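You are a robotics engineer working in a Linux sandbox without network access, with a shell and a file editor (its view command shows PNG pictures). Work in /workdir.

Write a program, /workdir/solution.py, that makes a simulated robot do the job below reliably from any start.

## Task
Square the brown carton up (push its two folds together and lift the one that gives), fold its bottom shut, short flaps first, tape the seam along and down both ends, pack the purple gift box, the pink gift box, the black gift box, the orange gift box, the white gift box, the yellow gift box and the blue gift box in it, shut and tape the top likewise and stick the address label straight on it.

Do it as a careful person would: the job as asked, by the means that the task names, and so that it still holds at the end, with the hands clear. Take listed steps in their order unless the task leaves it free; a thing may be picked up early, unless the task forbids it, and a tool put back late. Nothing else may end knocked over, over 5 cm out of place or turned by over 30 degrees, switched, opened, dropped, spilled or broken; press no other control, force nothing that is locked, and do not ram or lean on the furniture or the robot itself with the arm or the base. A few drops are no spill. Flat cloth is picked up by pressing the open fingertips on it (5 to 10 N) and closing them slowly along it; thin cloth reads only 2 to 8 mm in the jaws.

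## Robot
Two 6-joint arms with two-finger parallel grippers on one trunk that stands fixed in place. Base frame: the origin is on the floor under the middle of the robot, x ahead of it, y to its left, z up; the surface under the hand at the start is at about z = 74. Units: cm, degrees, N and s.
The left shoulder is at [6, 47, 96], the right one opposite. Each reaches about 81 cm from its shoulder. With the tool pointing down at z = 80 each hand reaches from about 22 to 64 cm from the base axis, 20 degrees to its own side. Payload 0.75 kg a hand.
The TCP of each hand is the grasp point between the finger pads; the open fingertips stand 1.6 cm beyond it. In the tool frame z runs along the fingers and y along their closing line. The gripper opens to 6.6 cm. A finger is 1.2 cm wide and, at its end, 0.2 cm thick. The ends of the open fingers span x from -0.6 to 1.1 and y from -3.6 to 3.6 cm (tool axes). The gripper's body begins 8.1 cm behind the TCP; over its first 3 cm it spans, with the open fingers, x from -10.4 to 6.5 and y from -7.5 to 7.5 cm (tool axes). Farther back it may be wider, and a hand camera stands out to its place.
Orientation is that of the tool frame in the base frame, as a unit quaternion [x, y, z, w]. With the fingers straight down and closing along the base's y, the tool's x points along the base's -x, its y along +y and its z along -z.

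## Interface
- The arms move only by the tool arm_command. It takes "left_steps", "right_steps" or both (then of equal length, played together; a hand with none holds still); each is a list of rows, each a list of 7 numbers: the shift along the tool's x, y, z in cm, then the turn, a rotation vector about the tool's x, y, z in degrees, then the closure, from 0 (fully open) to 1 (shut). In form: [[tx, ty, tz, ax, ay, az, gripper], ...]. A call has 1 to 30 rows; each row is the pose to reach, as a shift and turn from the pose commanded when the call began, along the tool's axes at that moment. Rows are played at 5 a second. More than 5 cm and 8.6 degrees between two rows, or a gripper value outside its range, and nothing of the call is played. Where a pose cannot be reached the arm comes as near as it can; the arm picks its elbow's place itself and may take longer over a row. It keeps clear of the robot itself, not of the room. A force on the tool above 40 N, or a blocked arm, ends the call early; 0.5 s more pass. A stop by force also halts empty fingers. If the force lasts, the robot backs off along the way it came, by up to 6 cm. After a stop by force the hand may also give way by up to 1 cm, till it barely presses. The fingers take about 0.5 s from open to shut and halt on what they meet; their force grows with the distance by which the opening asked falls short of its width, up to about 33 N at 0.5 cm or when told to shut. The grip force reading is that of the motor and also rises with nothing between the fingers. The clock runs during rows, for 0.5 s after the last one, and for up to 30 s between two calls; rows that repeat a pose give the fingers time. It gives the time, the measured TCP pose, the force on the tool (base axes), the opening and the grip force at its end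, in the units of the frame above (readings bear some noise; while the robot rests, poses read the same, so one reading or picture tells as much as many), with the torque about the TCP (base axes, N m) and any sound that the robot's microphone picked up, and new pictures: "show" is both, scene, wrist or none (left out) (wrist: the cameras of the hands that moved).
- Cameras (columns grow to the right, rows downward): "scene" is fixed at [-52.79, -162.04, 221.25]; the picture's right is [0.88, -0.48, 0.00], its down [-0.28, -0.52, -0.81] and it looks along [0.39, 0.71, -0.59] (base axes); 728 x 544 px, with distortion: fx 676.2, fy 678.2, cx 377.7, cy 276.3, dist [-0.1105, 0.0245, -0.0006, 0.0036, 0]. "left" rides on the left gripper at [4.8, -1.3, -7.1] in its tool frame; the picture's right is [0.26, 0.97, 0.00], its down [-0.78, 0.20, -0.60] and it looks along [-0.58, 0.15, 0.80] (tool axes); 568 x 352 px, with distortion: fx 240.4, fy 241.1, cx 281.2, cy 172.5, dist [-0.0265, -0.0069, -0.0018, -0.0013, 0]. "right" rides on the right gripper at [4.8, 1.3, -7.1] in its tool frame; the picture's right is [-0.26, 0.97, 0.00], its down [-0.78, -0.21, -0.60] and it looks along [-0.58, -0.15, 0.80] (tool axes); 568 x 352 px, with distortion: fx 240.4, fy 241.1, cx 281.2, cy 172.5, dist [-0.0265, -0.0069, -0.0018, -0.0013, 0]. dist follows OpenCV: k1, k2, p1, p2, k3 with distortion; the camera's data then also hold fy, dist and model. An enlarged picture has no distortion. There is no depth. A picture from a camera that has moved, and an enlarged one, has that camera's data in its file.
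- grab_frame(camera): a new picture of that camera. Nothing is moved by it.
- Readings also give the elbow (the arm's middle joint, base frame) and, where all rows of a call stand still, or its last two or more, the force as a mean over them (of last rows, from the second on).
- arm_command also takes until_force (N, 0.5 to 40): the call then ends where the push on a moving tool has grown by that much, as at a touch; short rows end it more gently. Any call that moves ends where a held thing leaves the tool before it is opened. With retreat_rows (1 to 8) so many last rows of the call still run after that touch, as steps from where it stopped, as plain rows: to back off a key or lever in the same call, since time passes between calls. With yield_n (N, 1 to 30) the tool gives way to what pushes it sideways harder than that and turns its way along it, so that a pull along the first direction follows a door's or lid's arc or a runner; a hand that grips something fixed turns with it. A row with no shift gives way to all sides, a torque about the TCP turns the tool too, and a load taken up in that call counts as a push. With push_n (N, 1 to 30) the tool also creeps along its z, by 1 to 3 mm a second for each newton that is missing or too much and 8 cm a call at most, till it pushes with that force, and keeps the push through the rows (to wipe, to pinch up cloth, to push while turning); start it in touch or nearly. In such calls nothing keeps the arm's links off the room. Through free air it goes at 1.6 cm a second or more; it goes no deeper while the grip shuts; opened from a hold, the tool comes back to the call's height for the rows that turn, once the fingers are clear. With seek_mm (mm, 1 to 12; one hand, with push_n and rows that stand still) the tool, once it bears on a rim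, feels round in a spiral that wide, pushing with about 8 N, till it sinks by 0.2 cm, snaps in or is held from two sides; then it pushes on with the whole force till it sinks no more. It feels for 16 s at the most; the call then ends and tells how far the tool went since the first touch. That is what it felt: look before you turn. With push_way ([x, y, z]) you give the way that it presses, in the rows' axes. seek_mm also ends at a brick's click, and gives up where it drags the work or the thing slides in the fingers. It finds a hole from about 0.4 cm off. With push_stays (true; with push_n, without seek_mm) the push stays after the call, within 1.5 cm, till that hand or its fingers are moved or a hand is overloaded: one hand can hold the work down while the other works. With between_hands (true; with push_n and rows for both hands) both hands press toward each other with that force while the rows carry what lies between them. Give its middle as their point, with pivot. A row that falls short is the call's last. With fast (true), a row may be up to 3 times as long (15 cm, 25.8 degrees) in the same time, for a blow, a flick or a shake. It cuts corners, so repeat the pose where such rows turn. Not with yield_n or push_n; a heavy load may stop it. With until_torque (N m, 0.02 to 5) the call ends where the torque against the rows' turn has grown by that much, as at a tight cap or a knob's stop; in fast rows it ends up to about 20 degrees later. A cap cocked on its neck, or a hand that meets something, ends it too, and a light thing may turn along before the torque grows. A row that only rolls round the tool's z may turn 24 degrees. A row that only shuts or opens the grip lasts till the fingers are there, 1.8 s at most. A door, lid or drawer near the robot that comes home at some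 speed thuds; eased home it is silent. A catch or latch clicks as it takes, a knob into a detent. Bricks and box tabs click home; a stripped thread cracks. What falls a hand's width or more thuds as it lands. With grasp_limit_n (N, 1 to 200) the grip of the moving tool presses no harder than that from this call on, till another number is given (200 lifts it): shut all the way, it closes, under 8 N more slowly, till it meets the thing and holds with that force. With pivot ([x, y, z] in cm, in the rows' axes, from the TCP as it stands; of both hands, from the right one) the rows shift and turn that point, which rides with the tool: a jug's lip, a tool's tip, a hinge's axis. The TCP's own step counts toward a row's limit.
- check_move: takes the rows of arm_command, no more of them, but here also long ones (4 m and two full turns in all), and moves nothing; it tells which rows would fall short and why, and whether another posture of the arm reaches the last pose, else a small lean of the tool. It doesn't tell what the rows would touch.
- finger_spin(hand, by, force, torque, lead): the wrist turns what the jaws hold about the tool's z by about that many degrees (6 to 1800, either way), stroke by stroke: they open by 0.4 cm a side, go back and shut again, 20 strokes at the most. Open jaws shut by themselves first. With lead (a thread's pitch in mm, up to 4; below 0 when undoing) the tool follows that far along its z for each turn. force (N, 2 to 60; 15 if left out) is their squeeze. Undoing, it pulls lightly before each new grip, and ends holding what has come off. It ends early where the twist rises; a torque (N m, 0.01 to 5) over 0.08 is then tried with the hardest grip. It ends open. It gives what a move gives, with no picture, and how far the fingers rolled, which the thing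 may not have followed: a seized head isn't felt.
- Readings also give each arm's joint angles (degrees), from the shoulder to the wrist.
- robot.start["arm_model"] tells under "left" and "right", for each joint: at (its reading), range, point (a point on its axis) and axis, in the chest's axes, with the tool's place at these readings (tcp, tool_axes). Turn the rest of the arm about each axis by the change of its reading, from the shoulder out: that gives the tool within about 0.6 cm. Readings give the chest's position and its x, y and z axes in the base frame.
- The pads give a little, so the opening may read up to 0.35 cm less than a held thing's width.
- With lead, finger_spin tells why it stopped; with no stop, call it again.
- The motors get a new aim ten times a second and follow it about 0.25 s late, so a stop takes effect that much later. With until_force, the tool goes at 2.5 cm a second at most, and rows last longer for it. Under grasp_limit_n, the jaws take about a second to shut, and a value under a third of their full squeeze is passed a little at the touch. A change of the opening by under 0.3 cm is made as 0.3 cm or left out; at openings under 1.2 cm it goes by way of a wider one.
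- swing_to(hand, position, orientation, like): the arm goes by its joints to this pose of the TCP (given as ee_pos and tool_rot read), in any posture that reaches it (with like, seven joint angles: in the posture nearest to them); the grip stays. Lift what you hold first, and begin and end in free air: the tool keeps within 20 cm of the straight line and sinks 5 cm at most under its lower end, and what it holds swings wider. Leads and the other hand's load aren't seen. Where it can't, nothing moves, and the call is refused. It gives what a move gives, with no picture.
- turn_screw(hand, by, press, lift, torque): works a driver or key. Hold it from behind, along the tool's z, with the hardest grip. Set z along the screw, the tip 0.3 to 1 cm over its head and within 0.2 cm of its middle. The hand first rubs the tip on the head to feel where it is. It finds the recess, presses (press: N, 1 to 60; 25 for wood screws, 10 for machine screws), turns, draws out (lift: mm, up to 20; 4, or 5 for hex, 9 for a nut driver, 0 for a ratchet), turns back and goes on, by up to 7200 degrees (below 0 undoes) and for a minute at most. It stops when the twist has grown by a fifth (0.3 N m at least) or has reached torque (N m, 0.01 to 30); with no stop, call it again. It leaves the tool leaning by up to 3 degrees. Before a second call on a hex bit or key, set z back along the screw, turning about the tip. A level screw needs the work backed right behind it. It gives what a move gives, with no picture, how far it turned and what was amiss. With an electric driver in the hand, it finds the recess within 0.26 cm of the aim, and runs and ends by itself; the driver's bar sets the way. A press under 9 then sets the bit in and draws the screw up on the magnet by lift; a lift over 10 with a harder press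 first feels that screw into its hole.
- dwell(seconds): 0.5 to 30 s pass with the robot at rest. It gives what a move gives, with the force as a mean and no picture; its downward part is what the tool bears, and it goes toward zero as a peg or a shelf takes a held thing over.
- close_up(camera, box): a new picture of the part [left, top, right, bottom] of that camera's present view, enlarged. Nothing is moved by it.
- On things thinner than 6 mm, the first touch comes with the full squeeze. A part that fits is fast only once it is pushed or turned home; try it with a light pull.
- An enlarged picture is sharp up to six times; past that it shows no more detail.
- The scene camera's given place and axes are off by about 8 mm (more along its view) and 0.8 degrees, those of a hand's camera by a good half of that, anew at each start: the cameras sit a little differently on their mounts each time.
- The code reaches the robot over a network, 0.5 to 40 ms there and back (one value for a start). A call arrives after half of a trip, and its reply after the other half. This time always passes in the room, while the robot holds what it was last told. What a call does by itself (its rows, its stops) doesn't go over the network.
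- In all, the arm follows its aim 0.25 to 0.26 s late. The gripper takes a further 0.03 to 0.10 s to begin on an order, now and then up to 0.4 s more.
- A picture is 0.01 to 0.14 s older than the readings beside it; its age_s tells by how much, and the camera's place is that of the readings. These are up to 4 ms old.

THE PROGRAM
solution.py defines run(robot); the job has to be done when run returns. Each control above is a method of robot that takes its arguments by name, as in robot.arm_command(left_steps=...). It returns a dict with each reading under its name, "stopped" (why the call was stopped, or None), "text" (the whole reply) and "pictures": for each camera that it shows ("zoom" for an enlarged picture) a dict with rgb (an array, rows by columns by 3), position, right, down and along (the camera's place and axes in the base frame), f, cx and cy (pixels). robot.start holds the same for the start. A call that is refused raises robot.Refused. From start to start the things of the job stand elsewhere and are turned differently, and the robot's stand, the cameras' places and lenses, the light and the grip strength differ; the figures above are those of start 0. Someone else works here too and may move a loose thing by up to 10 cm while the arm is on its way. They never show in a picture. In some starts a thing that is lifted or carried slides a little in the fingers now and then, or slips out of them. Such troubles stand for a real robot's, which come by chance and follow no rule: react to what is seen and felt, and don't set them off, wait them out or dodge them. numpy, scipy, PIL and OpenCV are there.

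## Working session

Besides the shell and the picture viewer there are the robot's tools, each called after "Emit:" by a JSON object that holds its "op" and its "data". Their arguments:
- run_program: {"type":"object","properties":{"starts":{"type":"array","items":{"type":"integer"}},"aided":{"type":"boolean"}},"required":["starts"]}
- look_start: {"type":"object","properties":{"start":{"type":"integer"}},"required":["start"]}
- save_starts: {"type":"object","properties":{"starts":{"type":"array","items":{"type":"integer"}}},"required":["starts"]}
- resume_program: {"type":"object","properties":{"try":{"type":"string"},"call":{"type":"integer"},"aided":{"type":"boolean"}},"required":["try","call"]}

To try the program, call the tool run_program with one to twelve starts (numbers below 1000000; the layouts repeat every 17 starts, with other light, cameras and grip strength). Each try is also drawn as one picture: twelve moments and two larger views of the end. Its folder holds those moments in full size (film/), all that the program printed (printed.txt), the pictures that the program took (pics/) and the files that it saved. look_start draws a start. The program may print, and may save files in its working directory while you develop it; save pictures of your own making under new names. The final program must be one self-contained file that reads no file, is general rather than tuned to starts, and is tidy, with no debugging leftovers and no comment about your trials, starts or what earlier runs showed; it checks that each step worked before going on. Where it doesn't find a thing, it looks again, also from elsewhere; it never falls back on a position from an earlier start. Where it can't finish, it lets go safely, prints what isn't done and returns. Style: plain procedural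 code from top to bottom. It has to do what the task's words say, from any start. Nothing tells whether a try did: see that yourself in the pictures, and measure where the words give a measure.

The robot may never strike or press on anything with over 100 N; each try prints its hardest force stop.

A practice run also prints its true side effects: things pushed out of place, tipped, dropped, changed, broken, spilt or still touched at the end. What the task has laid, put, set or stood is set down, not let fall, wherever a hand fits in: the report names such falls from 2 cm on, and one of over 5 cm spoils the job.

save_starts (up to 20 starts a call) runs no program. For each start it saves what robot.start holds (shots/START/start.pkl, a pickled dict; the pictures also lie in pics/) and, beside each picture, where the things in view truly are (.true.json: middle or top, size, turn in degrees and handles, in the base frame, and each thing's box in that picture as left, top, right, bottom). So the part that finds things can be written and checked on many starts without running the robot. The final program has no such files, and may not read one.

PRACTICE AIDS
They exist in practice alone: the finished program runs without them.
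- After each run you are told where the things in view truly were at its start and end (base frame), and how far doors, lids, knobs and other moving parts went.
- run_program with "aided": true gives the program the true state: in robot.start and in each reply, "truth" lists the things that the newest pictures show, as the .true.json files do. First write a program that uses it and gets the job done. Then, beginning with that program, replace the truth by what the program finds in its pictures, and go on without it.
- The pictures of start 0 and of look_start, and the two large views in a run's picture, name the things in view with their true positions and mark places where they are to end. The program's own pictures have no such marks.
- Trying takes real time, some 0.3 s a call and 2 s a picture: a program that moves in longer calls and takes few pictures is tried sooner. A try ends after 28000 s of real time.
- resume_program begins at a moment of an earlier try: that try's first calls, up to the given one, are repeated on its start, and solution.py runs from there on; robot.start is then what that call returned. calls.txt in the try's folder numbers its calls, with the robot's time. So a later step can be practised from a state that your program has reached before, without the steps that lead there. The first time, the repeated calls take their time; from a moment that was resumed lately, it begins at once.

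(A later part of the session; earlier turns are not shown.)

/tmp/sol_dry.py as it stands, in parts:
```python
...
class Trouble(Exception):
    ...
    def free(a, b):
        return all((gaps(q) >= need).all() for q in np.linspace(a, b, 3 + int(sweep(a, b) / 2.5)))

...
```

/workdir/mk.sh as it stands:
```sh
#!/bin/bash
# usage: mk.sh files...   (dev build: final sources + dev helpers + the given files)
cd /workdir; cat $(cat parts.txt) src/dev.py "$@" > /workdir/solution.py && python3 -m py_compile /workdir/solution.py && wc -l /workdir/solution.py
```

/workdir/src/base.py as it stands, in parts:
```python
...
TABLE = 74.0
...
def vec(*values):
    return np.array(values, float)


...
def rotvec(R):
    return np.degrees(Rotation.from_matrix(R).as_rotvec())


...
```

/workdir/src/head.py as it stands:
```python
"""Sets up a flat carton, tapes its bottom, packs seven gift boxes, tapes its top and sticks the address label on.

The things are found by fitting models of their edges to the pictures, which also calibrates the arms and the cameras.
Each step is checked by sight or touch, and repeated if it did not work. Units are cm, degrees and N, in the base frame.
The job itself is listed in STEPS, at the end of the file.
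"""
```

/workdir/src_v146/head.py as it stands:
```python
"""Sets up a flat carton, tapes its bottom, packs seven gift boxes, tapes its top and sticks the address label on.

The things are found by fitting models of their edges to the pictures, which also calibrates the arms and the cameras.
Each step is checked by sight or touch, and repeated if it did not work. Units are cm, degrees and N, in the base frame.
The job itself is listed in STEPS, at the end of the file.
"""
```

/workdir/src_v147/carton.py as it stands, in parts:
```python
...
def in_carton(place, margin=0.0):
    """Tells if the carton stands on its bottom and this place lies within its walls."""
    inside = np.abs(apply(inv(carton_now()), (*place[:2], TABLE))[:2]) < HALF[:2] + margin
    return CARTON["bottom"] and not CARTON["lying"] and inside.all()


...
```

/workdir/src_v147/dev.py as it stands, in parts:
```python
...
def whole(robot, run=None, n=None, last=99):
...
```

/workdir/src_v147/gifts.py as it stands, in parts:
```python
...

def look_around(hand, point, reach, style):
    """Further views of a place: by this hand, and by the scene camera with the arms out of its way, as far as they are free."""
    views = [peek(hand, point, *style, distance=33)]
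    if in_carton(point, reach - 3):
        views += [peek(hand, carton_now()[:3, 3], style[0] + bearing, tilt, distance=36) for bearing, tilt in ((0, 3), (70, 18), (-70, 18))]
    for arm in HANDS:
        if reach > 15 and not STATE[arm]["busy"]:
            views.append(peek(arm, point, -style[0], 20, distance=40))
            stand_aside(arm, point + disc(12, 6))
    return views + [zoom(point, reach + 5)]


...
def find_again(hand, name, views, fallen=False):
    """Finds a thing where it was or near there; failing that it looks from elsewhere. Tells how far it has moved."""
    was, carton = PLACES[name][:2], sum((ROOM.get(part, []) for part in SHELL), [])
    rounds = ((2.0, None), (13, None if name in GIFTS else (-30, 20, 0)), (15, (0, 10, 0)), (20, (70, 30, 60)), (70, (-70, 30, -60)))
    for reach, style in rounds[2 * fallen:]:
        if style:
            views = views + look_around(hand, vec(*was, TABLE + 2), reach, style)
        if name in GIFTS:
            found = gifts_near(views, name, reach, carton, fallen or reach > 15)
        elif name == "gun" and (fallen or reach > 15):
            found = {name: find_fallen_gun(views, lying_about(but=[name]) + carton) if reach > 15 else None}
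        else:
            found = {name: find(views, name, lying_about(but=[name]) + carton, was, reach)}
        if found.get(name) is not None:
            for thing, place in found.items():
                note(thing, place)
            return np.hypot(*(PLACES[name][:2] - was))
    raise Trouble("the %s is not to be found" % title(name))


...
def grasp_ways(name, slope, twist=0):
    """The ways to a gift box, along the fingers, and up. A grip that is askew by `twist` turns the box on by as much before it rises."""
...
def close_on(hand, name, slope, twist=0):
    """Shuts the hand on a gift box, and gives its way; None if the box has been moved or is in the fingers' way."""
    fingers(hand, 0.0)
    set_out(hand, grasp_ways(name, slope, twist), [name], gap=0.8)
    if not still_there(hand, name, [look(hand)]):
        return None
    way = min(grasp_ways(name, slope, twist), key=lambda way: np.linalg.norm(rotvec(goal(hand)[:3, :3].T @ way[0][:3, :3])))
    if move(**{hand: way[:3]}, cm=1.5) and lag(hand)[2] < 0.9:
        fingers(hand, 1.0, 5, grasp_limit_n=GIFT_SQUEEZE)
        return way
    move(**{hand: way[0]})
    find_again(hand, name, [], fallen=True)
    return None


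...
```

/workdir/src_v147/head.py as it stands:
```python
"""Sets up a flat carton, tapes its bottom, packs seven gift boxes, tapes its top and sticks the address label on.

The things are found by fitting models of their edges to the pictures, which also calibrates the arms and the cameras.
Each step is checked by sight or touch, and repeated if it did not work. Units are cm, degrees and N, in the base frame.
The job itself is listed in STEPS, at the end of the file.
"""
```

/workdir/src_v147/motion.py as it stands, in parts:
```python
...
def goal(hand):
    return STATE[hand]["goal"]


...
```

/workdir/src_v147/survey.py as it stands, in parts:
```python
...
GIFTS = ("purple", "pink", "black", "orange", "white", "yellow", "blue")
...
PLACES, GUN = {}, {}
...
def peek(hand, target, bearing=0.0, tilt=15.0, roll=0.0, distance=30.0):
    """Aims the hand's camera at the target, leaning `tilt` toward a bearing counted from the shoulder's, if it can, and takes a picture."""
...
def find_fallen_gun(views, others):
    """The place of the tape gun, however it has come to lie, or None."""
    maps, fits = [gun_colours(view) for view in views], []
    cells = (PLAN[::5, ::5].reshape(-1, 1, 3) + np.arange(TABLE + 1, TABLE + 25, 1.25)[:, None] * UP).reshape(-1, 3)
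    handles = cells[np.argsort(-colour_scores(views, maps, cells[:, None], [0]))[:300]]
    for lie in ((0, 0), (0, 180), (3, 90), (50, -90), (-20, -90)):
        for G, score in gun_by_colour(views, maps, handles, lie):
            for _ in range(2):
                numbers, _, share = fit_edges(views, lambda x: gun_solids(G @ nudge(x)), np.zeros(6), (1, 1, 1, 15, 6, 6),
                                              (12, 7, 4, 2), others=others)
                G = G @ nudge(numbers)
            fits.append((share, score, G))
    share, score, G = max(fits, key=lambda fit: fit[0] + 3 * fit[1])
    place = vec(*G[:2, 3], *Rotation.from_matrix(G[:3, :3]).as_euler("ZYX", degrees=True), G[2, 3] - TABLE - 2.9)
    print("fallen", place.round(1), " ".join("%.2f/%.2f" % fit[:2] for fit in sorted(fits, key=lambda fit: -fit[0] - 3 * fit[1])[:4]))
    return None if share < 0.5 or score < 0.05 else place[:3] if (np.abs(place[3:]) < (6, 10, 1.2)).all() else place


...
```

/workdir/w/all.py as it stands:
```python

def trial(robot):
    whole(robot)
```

View /workdir/w/m.png

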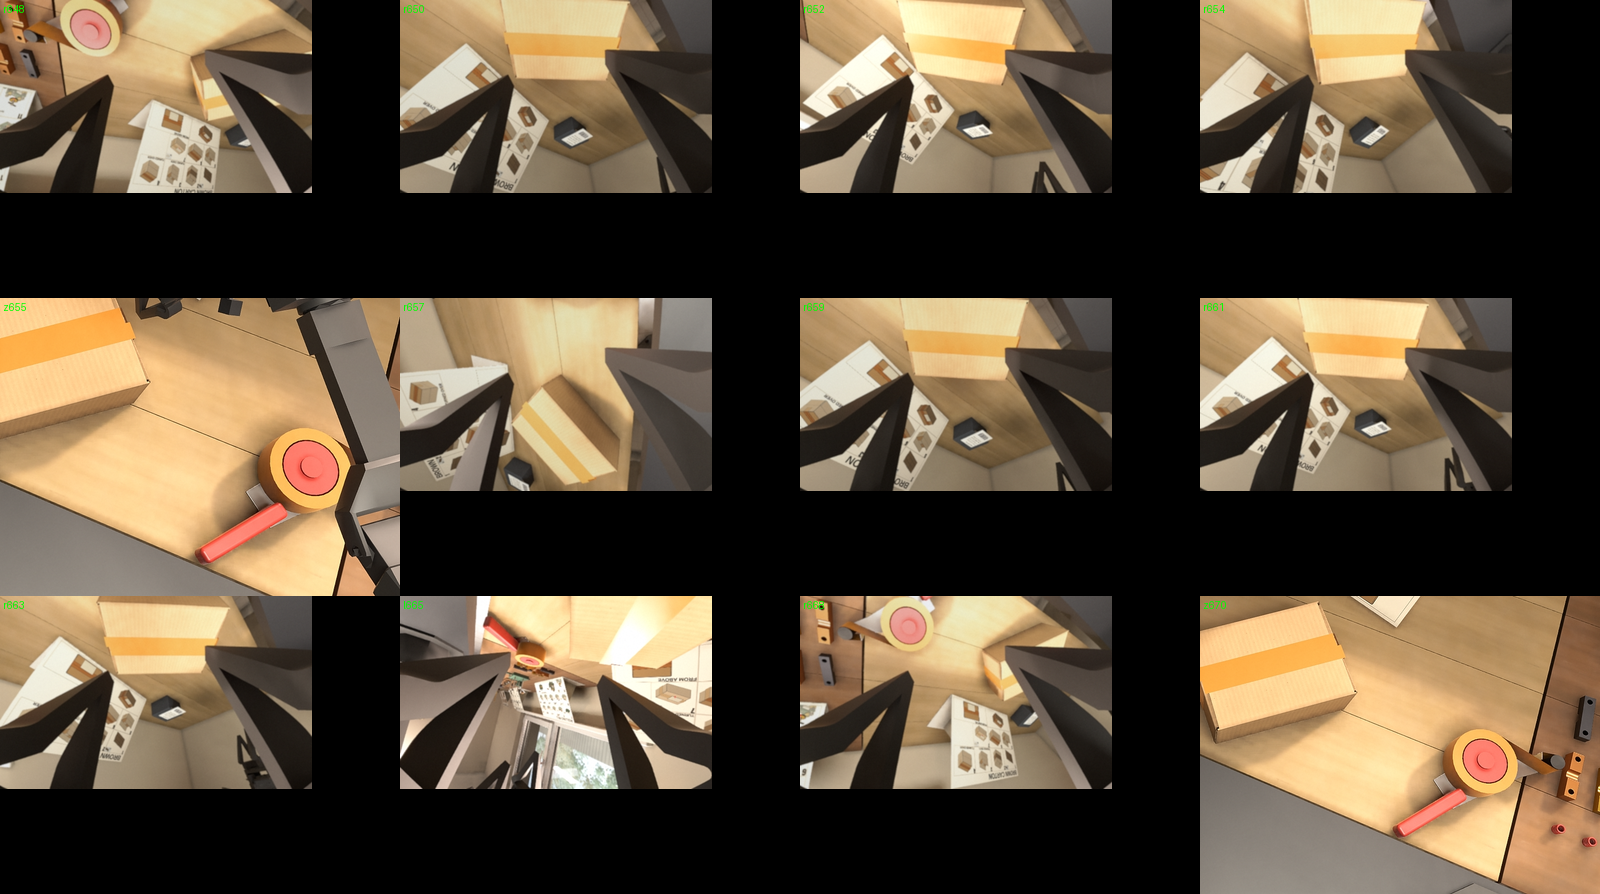

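```bash
cd /workdir; paste <(cut -c1-40 runs/147_start407/calls.txt) <(cut -c1-60 runs/150_start407/calls.txt) | awk '{d=$6-$2; if (NR>1 && (d-p>0.15||p-d>0.15)) print; p=d}' | head -20; grep -n -i "stop\|force" runs/150_start407/calls.txt runs/147_start407/calls.txt| head; cat src/motion.py
```

```text
607 924.9 s arm_command	607 925.2 s arm_command
609 926.4 s swing_to	609 927.4 s swing_to
610 927.9 s arm_command	610 929.8 s arm_command
641 964.9 s arm_command	641 966.9 s arm_command
643 970.7 s arm_command	643 973.3 s arm_command
645 975.1 s swing_to	645 976.5 s swing_to
646 975.1 s grab_frame	646 977.2 s swing_to
647 977.3 s swing_to	647 979.0 s swing_to
649 978.4 s swing_to	649 981.3 s swing_to
651 979.8 s swing_to	651 982.5 s swing_to
653 979.8 s close_up	653 984.1 s swing_to
654 981.6 s swing_to	654 984.1 s grab_frame
656 983.8 s swing_to	656 986.2 s swing_to
658 985.0 s swing_to	658 988.5 s swing_to
662 988.2 s swing_to	662 991.2 s swing_to
665 991.9 s swing_to	665 993.2 s grab_frame
666 991.9 s grab_frame	666 995.2 s swing_to
667 993.1 s swing_to	667 997.1 s swing_to
669 1000.3 s swing_to	669 998.4 s swing_to
671 1002.5 s swing_to	


# ---------------------------------------------------------------- arms

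FRICTION = vec(0.12, 0.35, 0.37, 0.12, 0.16, 0.23)
SAG_GAIN = vec(0.0, 0.155, 0.08, 0.8, 0.4, 1.0)
SAG_BIAS = vec(0.0, 0.15, 0.0, 0.0, 0.0, 0.0)
GIVE = vec(1.0, 0.3, 0.45, 3.0, 1.5, 3.0)
TIP = vec(0.25, 0.0, 1.6)
STATE = {}


class Trouble(Exception):
    """A step cannot be done or did not work."""


def joint_lines(hand, q):
    """The six joint axes, a point on each, and the tool pose."""
    elbow, wrist, T = arm_frames(hand, q)
    s = SIDE[hand]
    waist = rot_z(-s * q[0])
    fore = waist @ rot_y(q[1] + q[2])
    axes = np.array([-s * UP, waist[:, 1], waist[:, 1], -s * fore[:, 2],
                     (fore @ rot_z(-s * q[3]))[:, 1], -s * T[:3, 2]])
    return axes, np.array([SHOULDER[hand], SHOULDER[hand], elbow, wrist, wrist, wrist]), T


def torques(axes, points, place, force):
    return (np.cross((place - points) / 100, force) * axes).sum(1)


def lead(hand, q, slack, press):
    """By how much the joints' aim must lead them, against weight, friction and what the tool presses on."""
    axes, points, T = joint_lines(hand, q)
    weight = np.zeros(6)
    for kg, centre, joints in ((0.8, 0.3 * points[1] + 0.7 * points[2], 2), (0.75, 0.4 * points[2] + 0.6 * points[3], 3),
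                               (0.9, apply(T, (-1, 0, -13)), 6)):
        weight[:joints] += torques(axes, points, centre, -9.81 * kg * UP)[:joints]
    sag = SAG_BIAS + SAG_GAIN * weight
    friction = FRICTION + vec(0, 0.53 * abs(sag[1]), 0, 0, 0, 0)
    loads = [load for load in (STATE[hand]["load"], press) if load is not None]
    return friction * slack - sag + GIVE * sum(torques(axes, points, apply(T, p), f) for p, f in loads)


def motor_angles(hand):
    return np.delete(STATE["reply"][hand + "_joint angles"], 2)


def joints(hand):
    return motor_angles(hand) + STATE[hand]["offsets"]


def at(hand):
    return arm_frames(hand, joints(hand))[2]


def motor_pose(hand, q):
    """The pose that the robot has to be given for these joint angles."""
    return shifted(arm_frames(hand, q - STATE[hand]["offsets"])[2], SHOULDER_PLAN * (1, SIDE[hand], 1) - SHOULDER[hand])


def opening(hand):
    return STATE["reply"][hand + "_grip_width"]


def goal(hand):
    return STATE[hand]["goal"]


def shifted(T, shift):
    return pose(T[:3, 3] + shift, T[:3, :3])


def lag(hand, point=TIP):
    return apply(at(hand), point) - apply(goal(hand), point)


def put(point, place, axes):
    """The tool pose with these axes that brings this point of the tool to that place."""
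    return pose(np.asarray(place, float) - axes @ np.asarray(point, float), axes)


def lean(direction, degrees):
    return -UP * np.cos(np.radians(degrees)) + unit(direction) * np.sin(np.radians(degrees))


def posture(hand, T, near):
    """The joint angles for this pose that lie nearest to `near`, and their margin to the limits."""
    postures = arm_postures(hand, T)
    if not postures:
        return near, -99.0
    return min(postures, key=lambda p: np.abs(p[0] - near).sum())


def call(name, **arguments):
    reply = getattr(STATE["robot"], name)(**arguments)
    if "left_ee_pos" in reply:
        STATE["reply"] = reply
    return reply


def begin(robot):
    STATE.update(robot=robot, reply=robot.start, edge=30.0)
    for hand in HANDS:
        STATE[hand] = dict(offsets=np.zeros(6), grip=0.0, busy=False, load=None, gift=None, held=np.zeros((0, 4)), slack=np.zeros(6))
        STATE[hand].update(q=joints(hand), goal=at(hand), aim=at(hand))


def swing(hand, q):
    """Goes straight by the joints to these angles; it also puts the known aim in step with the robot's."""
    arm = STATE[hand]
    slack = np.clip((q - joints(hand)) / 0.5, -1, 1)
    aimed = q + lead(hand, q, slack, None)
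    aim = motor_pose(hand, aimed)
    reply = call("swing_to", hand=hand, position=aim[:3, 3].tolist(), like=np.insert(aimed - arm["offsets"], 2, 0.0).tolist(),
                 orientation=Rotation.from_matrix(aim[:3, :3]).as_quat().tolist())
    arm.update(goal=arm_frames(hand, q)[2], q=q, slack=slack, aim=aim)
    return not reply["stopped"]


def halt(stopped):
    """A stop changes the robot's aim for both hands: the stopped ones stay where they are, and the other takes up its goal again."""
    STATE["stop"] = STATE["reply"]["stopped"] or "out of reach"
    print("stopped:", STATE["stop"])
    for hand in HANDS:
        STATE[hand]["halted"] = at(hand)
        swing(hand, joints(hand) if hand in stopped else STATE[hand]["q"])
    return False


def steps_needed(starts, ends, cm, degrees):
    steps = [inv(A) @ B for A, B in zip(starts, ends)]
    longest = max(max(np.linalg.norm(s[:3, 3]) / cm, np.linalg.norm(rotvec(s[:3, :3])) / degrees) for s in steps)
    return max(1, int(np.ceil(longest - 1e-6)))


def within_reach(hand, T):
    """This pose, drawn up to 4 cm toward the shoulder if the arm is too short for it."""
    wrist = apply(T, -HAND_LENGTH * UP) - SHOULDER[hand]
    return shifted(T, -unit(wrist) * np.clip(np.linalg.norm(wrist) - (UPPER_ARM + FOREARM - 0.6), 0, 4))


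def next_row(hand, last, T, press):
    T = within_reach(hand, T)
    q, margin = posture(hand, T, last["q"])
    if margin < -3:
        raise Trouble("the %s hand cannot reach %s" % (hand, T[:3, 3].round()))
    slack = np.clip(last["slack"] + (q - last["q"]) / 0.15, -1, 1)
    return dict(goal=T, q=q, slack=slack, aim=motor_pose(hand, q + lead(hand, q, slack, press)))


def plan_rows(ways, cm, degrees, press):
    """Cuts the hands' ways into short rows that are played together."""
    rows = [{hand: STATE[hand] for hand in ways}]
    for k in range(max(len(way) for way in ways.values())):
        starts = {hand: rows[-1][hand]["goal"] for hand in ways}
        ends = {hand: way[min(k, len(way) - 1)] for hand, way in ways.items()}
        count = steps_needed(starts.values(), ends.values(), cm, degrees)
        for i in range(count):
            last, row = rows[-1], {}
            for hand in ways:
                pressing = press[hand][k] if isinstance(press.get(hand), list) else press.get(hand)
                row[hand] = next_row(hand, last[hand], blend(starts[hand], ends[hand], (i + 1) / count), pressing)
            parts = steps_needed([last[hand]["aim"] for hand in ways], [row[hand]["aim"] for hand in ways], 4.8, 8.3)
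            rows += [{hand: dict(row[hand], aim=blend(last[hand]["aim"], row[hand]["aim"], (j + 1) / parts)) for hand in ways}
                     for j in range(parts)]
    return rows[1:]


def move(left=None, right=None, cm=3.0, degrees=6.5, press=None, hold=0, **options):
    """Takes the hands through poses in straight lines. `press` gives, by hand, a point of the tool and its force."""
    ways = {hand: way if isinstance(way, list) else [way] for hand, way in zip(HANDS, (left, right)) if way is not None}
    rows = plan_rows(ways, cm, degrees, press or {})
    rows += rows[-1:] * hold
    for first in range(0, len(rows), 30):
        part, steps = rows[first:first + 30], {}
        for hand in ways:
            relative = [inv(STATE[hand]["aim"]) @ row[hand]["aim"] for row in part]
            steps[hand + "_steps"] = [[*T[:3, 3].tolist(), *rotvec(T[:3, :3]).tolist(), STATE[hand]["grip"]] for T in relative]
        reply = call("arm_command", **steps, **options)
        for hand in ways:
            STATE[hand].update(part[-1][hand])
        if reply["stopped"] or "out of reach" in reply["text"]:
            return halt(ways)
    return True


def land(hand, T):
    """Lowers the hand slowly to this pose, or till it touches."""
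    move(**{hand: T}, cm=0.25, until_force=15)


def fingers(hand, closure, rows=3, **options):
    STATE[hand]["grip"] = closure
    call("arm_command", **{hand + "_steps": [[0, 0, 0, 0, 0, 0, closure]] * rows}, **options)


def follow(hand, way):
    """For each posture that the way can begin in: the joint angles all along it, and their least margin to the limits."""
    for q, margin in arm_postures(hand, way[0]):
        postures = [q]
        for A, B in zip(way, way[1:]):
            count = steps_needed([A], [B], 3.0, 6.0) if margin > -5 else 0
            for i in range(count):
                q, room = posture(hand, blend(A, B, (i + 1) / count), postures[-1])
                margin = min(margin, room, 40 - np.abs(q - postures[-1]).max())
                postures.append(q)
        yield postures, margin
```

View /workdir/runs/150_start407/film.png

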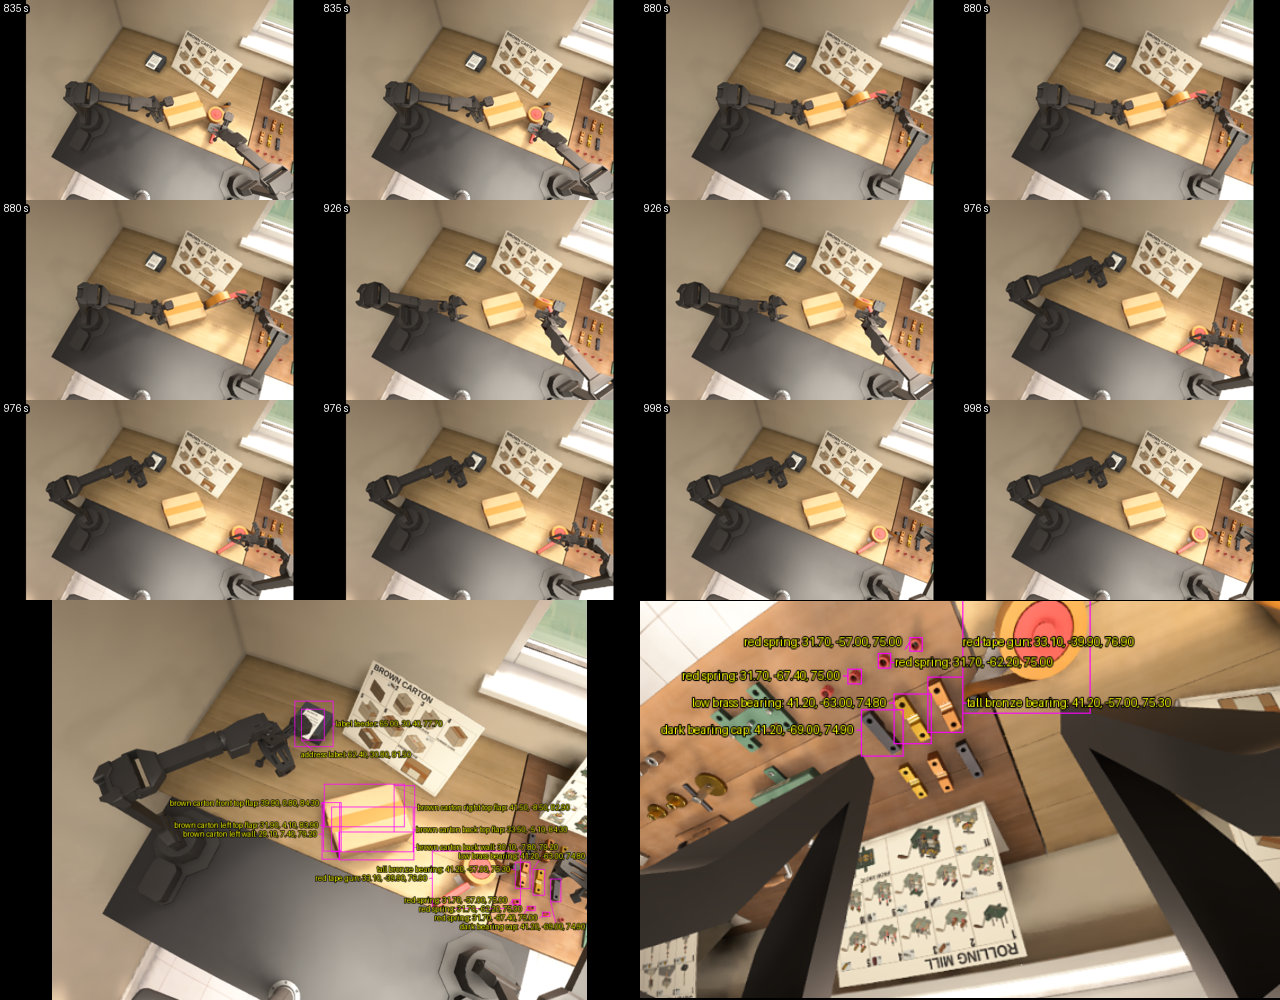

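```bash
cd /workdir; python3 - <<'EOF'
import sys; sys.path.insert(0,'/workdir/w'); from ed import *
sub('survey','''    return None if share < 0.5 or score < 0.05 else place[:3] if (np.abs(place[3:]) < (6, 10, 1.2)).all() else place''',
'''    if share < 0.5 or share + 3 * score < 0.65:
        return None
    return place[:3] if (np.abs(place[3:]) < (6, 10, 1.2)).all() else place''')
sub('gifts','''def look_around(hand, point, reach, style):
    """Further views of a place: by this hand, and by the scene camera with the arms out of its way, as far as they are free."""
    views = [peek(hand, point, *style, distance=33)]
    if in_carton(point, reach - 3):''','''def look_around(hand, name, reach, style):
    """Further views of a thing's place: by this hand, and by the scene camera with the arms out of its way, as far as they are free."""
    point = vec(*PLACES[name][:2], TABLE + 2)
    views = [peek(hand, point, *style, distance=33)]
    if name in GIFTS and in_carton(point, reach - 3):''')
sub('gifts','look_around(hand, vec(*was, TABLE + 2), reach, style)','look_around(hand, name, reach, style)')
sub('gifts','''    way = min(grasp_ways(name, slope, twist), key=lambda way: np.linalg.norm(rotvec(goal(hand)[:3, :3].T @ way[0][:3, :3])))
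''','''    askew = lambda way: np.linalg.norm(rotvec(goal(hand)[:3, :3].T @ way[0][:3, :3]))
    way = min(grasp_ways(name, slope, twist), key=askew)
    if askew(way) > 20:
        return None
''')
sub('gifts','None if the box has been moved or is in the fingers\' way.','None if the box lies otherwise than thought or is in the fingers\' way.')
EOF
grep -n "look_around" src/*.py; grep -n "==\|TROUBLE\|LOST" runs/148_start407/printed.txt | cut -c1-220; cat w/x3.py; cat src/main.py
```

```text
src/gifts.py:14:def look_around(hand, name, reach, style):
src/gifts.py:45:            views = views + look_around(hand, name, reach, style)
2:== 0 lay_ready t=109 CHECKPOINT 63
6:== 1 square t=163 CHECKPOINT 92
8:== 2 stand_up t=193 CHECKPOINT 108
10:== 3 crease_short_flaps t=224 CHECKPOINT 121
12:== 4 fold_long_flaps t=247 CHECKPOINT 134
34:== 5 tape_shut t=367 CHECKPOINT 223
36:== 6 tip_over t=390 CHECKPOINT 237
38:== 7 stand_up t=415 CHECKPOINT 252
48:LOST orange
49:TROUBLE 367 the left hand cannot reach [50. 30. 81.] ['whole', 'pack_all', 'pack', 'move_aside', 'take_gift', 'close_on', 'move', 'move', 'plan_rows', 'next_row']

def trial(robot):
    whole(robot, 141, {"334": 445, "337": 440}[os.getcwd()[-3:]])


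# ---------------------------------------------------------------- the job

STEPS = (("find the things", survey), ("make room for the carton", lay_ready), ("square the carton up", square),
         ("stand it up", stand_up), ("fold its short bottom flaps", crease_short_flaps), ("fold its long bottom flaps", fold_long_flaps),
         ("tape its bottom", tape_shut), ("turn it over", tip_over), ("stand it on its bottom", stand_up),
         ("pack the gift boxes", pack_all), ("shut its top", fold_top_flaps), ("tape its top", tape_shut),
         ("stick the label on", stick_label))


def put_down(hand):
    """Sets down what the hand still holds, and opens it."""
    if hand == "right" and "gun" not in PLACES and "home" in GUN:
        return put_gun_back()
    if STATE[hand]["gift"]:
        name, K = STATE[hand]["gift"]
        PLACES[name] = vec(*at(hand)[:2, 3], 0)
        spot_ = free_spots(hand, name, [])[0]
        set_gift(hand, name, K, flat_pose(*spot_[:2], bearing_of(spot_ - SHOULDER[hand])), ways_down)
    let_go(hand, min(STATE[hand]["grip"], 0.5), 6.0 * (at(hand)[2, 3] < TABLE + 22))


def clear_away():
    """Leaves both hands empty and away from the work."""
    for hand in HANDS:
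        for action in (put_down, lambda hand: stand_aside(hand, workplace()[None] * (1, 1, 0) + TABLE * UP)):
            try:
                action(hand)
            except Exception as trouble:
                print("While clearing the %s hand: %s" % (hand, trouble))


def run(robot):
    begin(robot)
    mount_cameras()
    furnish()
    for done, (_, step) in enumerate(STEPS):
        try:
            step()
        except Exception as trouble:
            print("Stopped: %s. Not done: %s." % (trouble, "; ".join(words for words, _ in STEPS[done:])))
            break
    clear_away()
```

```bash
cd /workdir; grep -n "askew(way)" src/gifts.py; cat > w/x3.py <<'EOF'

def trial(robot):
    whole(robot, 148, 252)
EOF
./mk.sh w/all.py w/x3.py
```

```text
111:    if askew(way) > 20:
2807 /workdir/solution.py
```

Emit:
{"op": "resume_program", "data": {"try": "148_start407", "call": 252}}

```text
start 407: the program ran to its end; ended at 991 s after 391 calls; force stops 0; side effects: none; picture: runs/151_start407/film.png
truly, at the start (base frame, cm): brown carton middle [41.7, 14.0, 74.2], turned -99.0 degrees; purple gift box middle [33.9, 35.4, 75.9], turned 133.0 degrees; brown carton inside top [37.3, 14.7, 82.8], turned -99.0 degrees; pink gift box middle [23.8, 7.2, 75.9], turned -96.0 degrees; black gift box middle [44.5, 51.4, 75.9], turned -22.0 degrees; orange gift box middle [29.5, 48.3, 75.9], turned -25.0 degrees; white gift box middle [72.1, -32.2, 75.9], turned 28.0 degrees; yellow gift box middle [51.0, -40.5, 75.9], turned 69.0 degrees; blue gift box middle [61.6, -37.9, 75.9], turned 155.0 degrees; address label middle [62.4, 30.8, 81.5], turned -97.0 degrees; brown carton left wall middle [42.3, 17.4, 74.9], turned to 2.0 degrees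 (shut 90.0, open 0.0); brown carton left bottom flap middle [33.4, 18.9, 74.9], turned to 0.0 degrees (shut 90.0, open 0.0); brown carton left top flap middle [51.2, 16.0, 74.9], turned to 0.0 degrees (shut 90.0, open 0.0); label feeder middle [65.0, 30.4, 77.7], turned -97.0 degrees; brown carton back bottom flap middle [29.7, -1.2, 75.2], turned to 0.0 degrees (shut 90.0, open 0.0); brown carton front bottom flap middle [32.5, 15.5, 74.2], turned to 0.0 degrees (shut 90.0, open 0.0)
truly, at the end (base frame, cm): brown carton middle [43.6, 3.6, 79.2], turned -47.0 degrees; address label middle [40.2, 0.0, 84.5], turned -137.0 degrees; brown carton left top flap middle [32.3, 3.4, 83.9], turned to 89.9 degrees (shut 90.0, open 0.0); brown carton left wall middle [29.2, 6.5, 79.2], turned to 87.7 degrees (shut 90.0, open 0.0); red tape gun middle [38.9, -24.2, 76.9], turned 0.0 degrees; brown carton front top flap middle [40.5, 0.7, 84.3], turned to 90.1 degrees (shut 90.0, open 0.0); brown carton back wall middle [31.3, -8.6, 79.2], turned to 92.3 degrees (shut 90.0, open 0.0); brown carton back top flap middle [34.5, -5.7, 84.3], turned to 90.1 degrees (shut 90.0, open 0.0); brown carton right top flap middle [42.8, -8.5, 83.0], turned to 102.6 degrees (shut 90.0, open 0.0); red spring middle [31.7, -57.0, 75.0], turned -90.0 degrees; brown carton right wall middle [45.7, -11.5, 79.2], turned to 87.7 degrees (shut 90.0, open 0.0); label feeder middle [65.0, 30.4, 77.7], turned -97.0 degrees; tall bronze bearing middle [41.2, -57.0, 75.3], turned -90.0 degrees; red spring middle [31.7, -62.2, 75.0], turned -20.0 degrees; low brass bearing middle [41.2, -63.0, 74.8], turned -87.0 degrees; dark bearing cap middle [52.7, -57.5, 74.9], turned -87.0 degrees
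truly, parts that move: brown carton left wall turns from 90 (shut) to 0 (open) degrees: 2 at the start, 2 to 135 on the way, 87.7 at the end; brown carton left bottom flap turns from 90 (shut) to 0 (open) degrees: 0 at the start, 0 to 162.4 on the way, 89.7 at the end; brown carton left top flap turns from 90 (shut) to 0 (open) degrees: 0 at the start, 0 to 100.1 on the way, 89.9 at the end; brown carton back bottom flap turns from 90 (shut) to 0 (open) degrees: 0 at the start, -4.5 to 90.6 on the way, 90.1 at the end; brown carton front bottom flap turns from 90 (shut) to 0 (open) degrees: 0 at the start, -1.5 to 90.6 on the way, 90 at the end; brown carton back wall turns from 90 (shut) to 0 (open) degrees: 178 at the start, 45 to 178 on the way, 92.3 at the end; brown carton back top flap turns from 90 (shut) to 0 (open) degrees: 0 at the start, -78.8 to 90.6 on the way, 90.1 at the end; brown carton front top flap turns from 90 (shut) to 0 (open) degrees: 0 at the start, -80.4 to 90.3 on the way, 90.1 at the end
```

```bash
cd /workdir; grep -v "^   press\|^inspect\|^glance" runs/151_start407/printed.txt | cut -c1-200; python3 w/fin.py; wc -l solution.py; cp solution.py final_v152.py
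```

```text
packed purple 0.75
packed pink 0.86
packed black 0.77
337 swing_to stopped stopped (left hand): the held thing left the tool; the commanded pose is now the measured one
stopped: stopped (left hand): the held thing left the tool; the commanded pose is now the measured one
LOST orange
packed orange 0.65
packed white 0.81
packed yellow 0.85
packed blue 0.82
== 8 pack_all t=690 CHECKPOINT 440
stopped: out of reach
== 9 fold_top_flaps t=765 CHECKPOINT 470
gun [146.    0.8   1.2   0.1   0.5] 0.4 0.67
gun [145.1   0.9   1.2   0.    0.7] 0.5 0.86
gun [145.1   0.9   1.3   0.1   1.4] 0.3 0.85
   slope (-2, 4) 0.9680999096080293
gun [145.1   1.3   1.4   0.6   0.4] 0.2 0.77
gun [147.4   1.    1.2   0.4  -0.1] 0.2 0.67
tape {'left': True, 'right': True, 'top': np.True_}
== 10 tape_shut t=882 CHECKPOINT 556
style (22, 0, 1) 0.97
label [ 0.2  0.  -0.2  0.3 12.3  0.1 -0.2] 0.33
label [ 0.2  0.1 -0.3  0.7 11.9  0.1  0.4] 0.33
lies [ 0.1  0.  -0.4  1.2] 0.37
== 11 stick_label t=982 CHECKPOINT 635
ALL DONE
                                                                                                                                                                                                        
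unused top: [] twice: set()
unused in ways_down {'hand'}
UNKNOWN in end_shows_tape {'grey_closing'}
2647 lines; longest 140 ; over 150: 0
2647 solution.py
```

```bash
cd /workdir; sed -n 1,14p solution.py; grep -n "Rotation" w/*.py | grep -i "known\|set(" | cut -c1-200; python3 -c "import solution as S; print(S.grey_closing)"; grep -n "print(" solution.py
```

```text
"""Sets up a flat carton, tapes its bottom, packs seven gift boxes, tapes its top and sticks the address label on.

The things are found by fitting models of their edges to the pictures, which also calibrates the arms and the cameras.
Each step is checked by sight or touch, and repeated if it did not work. Units are cm, degrees and N, in the base frame.
The job itself is listed in STEPS, at the end of the file.
"""
import numpy as np
import cv2
from scipy.ndimage import grey_closing
from scipy.optimize import linear_sum_assignment
from scipy.spatial.transform import Rotation

HANDS = ("left", "right")
X, Y, UP = np.eye(3)
w/fin.py:15:known = set(top) | set(dir(builtins)) | {'np', 'cv2', 'Rotation', 'linear_sum_assignment'}
<function grey_closing at 0x7fa8434936a0>
2634:                print("While clearing the %s hand: %s" % (hand, trouble))
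2645:            print("Stopped: %s. Not done: %s." % (trouble, "; ".join(words for words, _ in STEPS[done:])))
```

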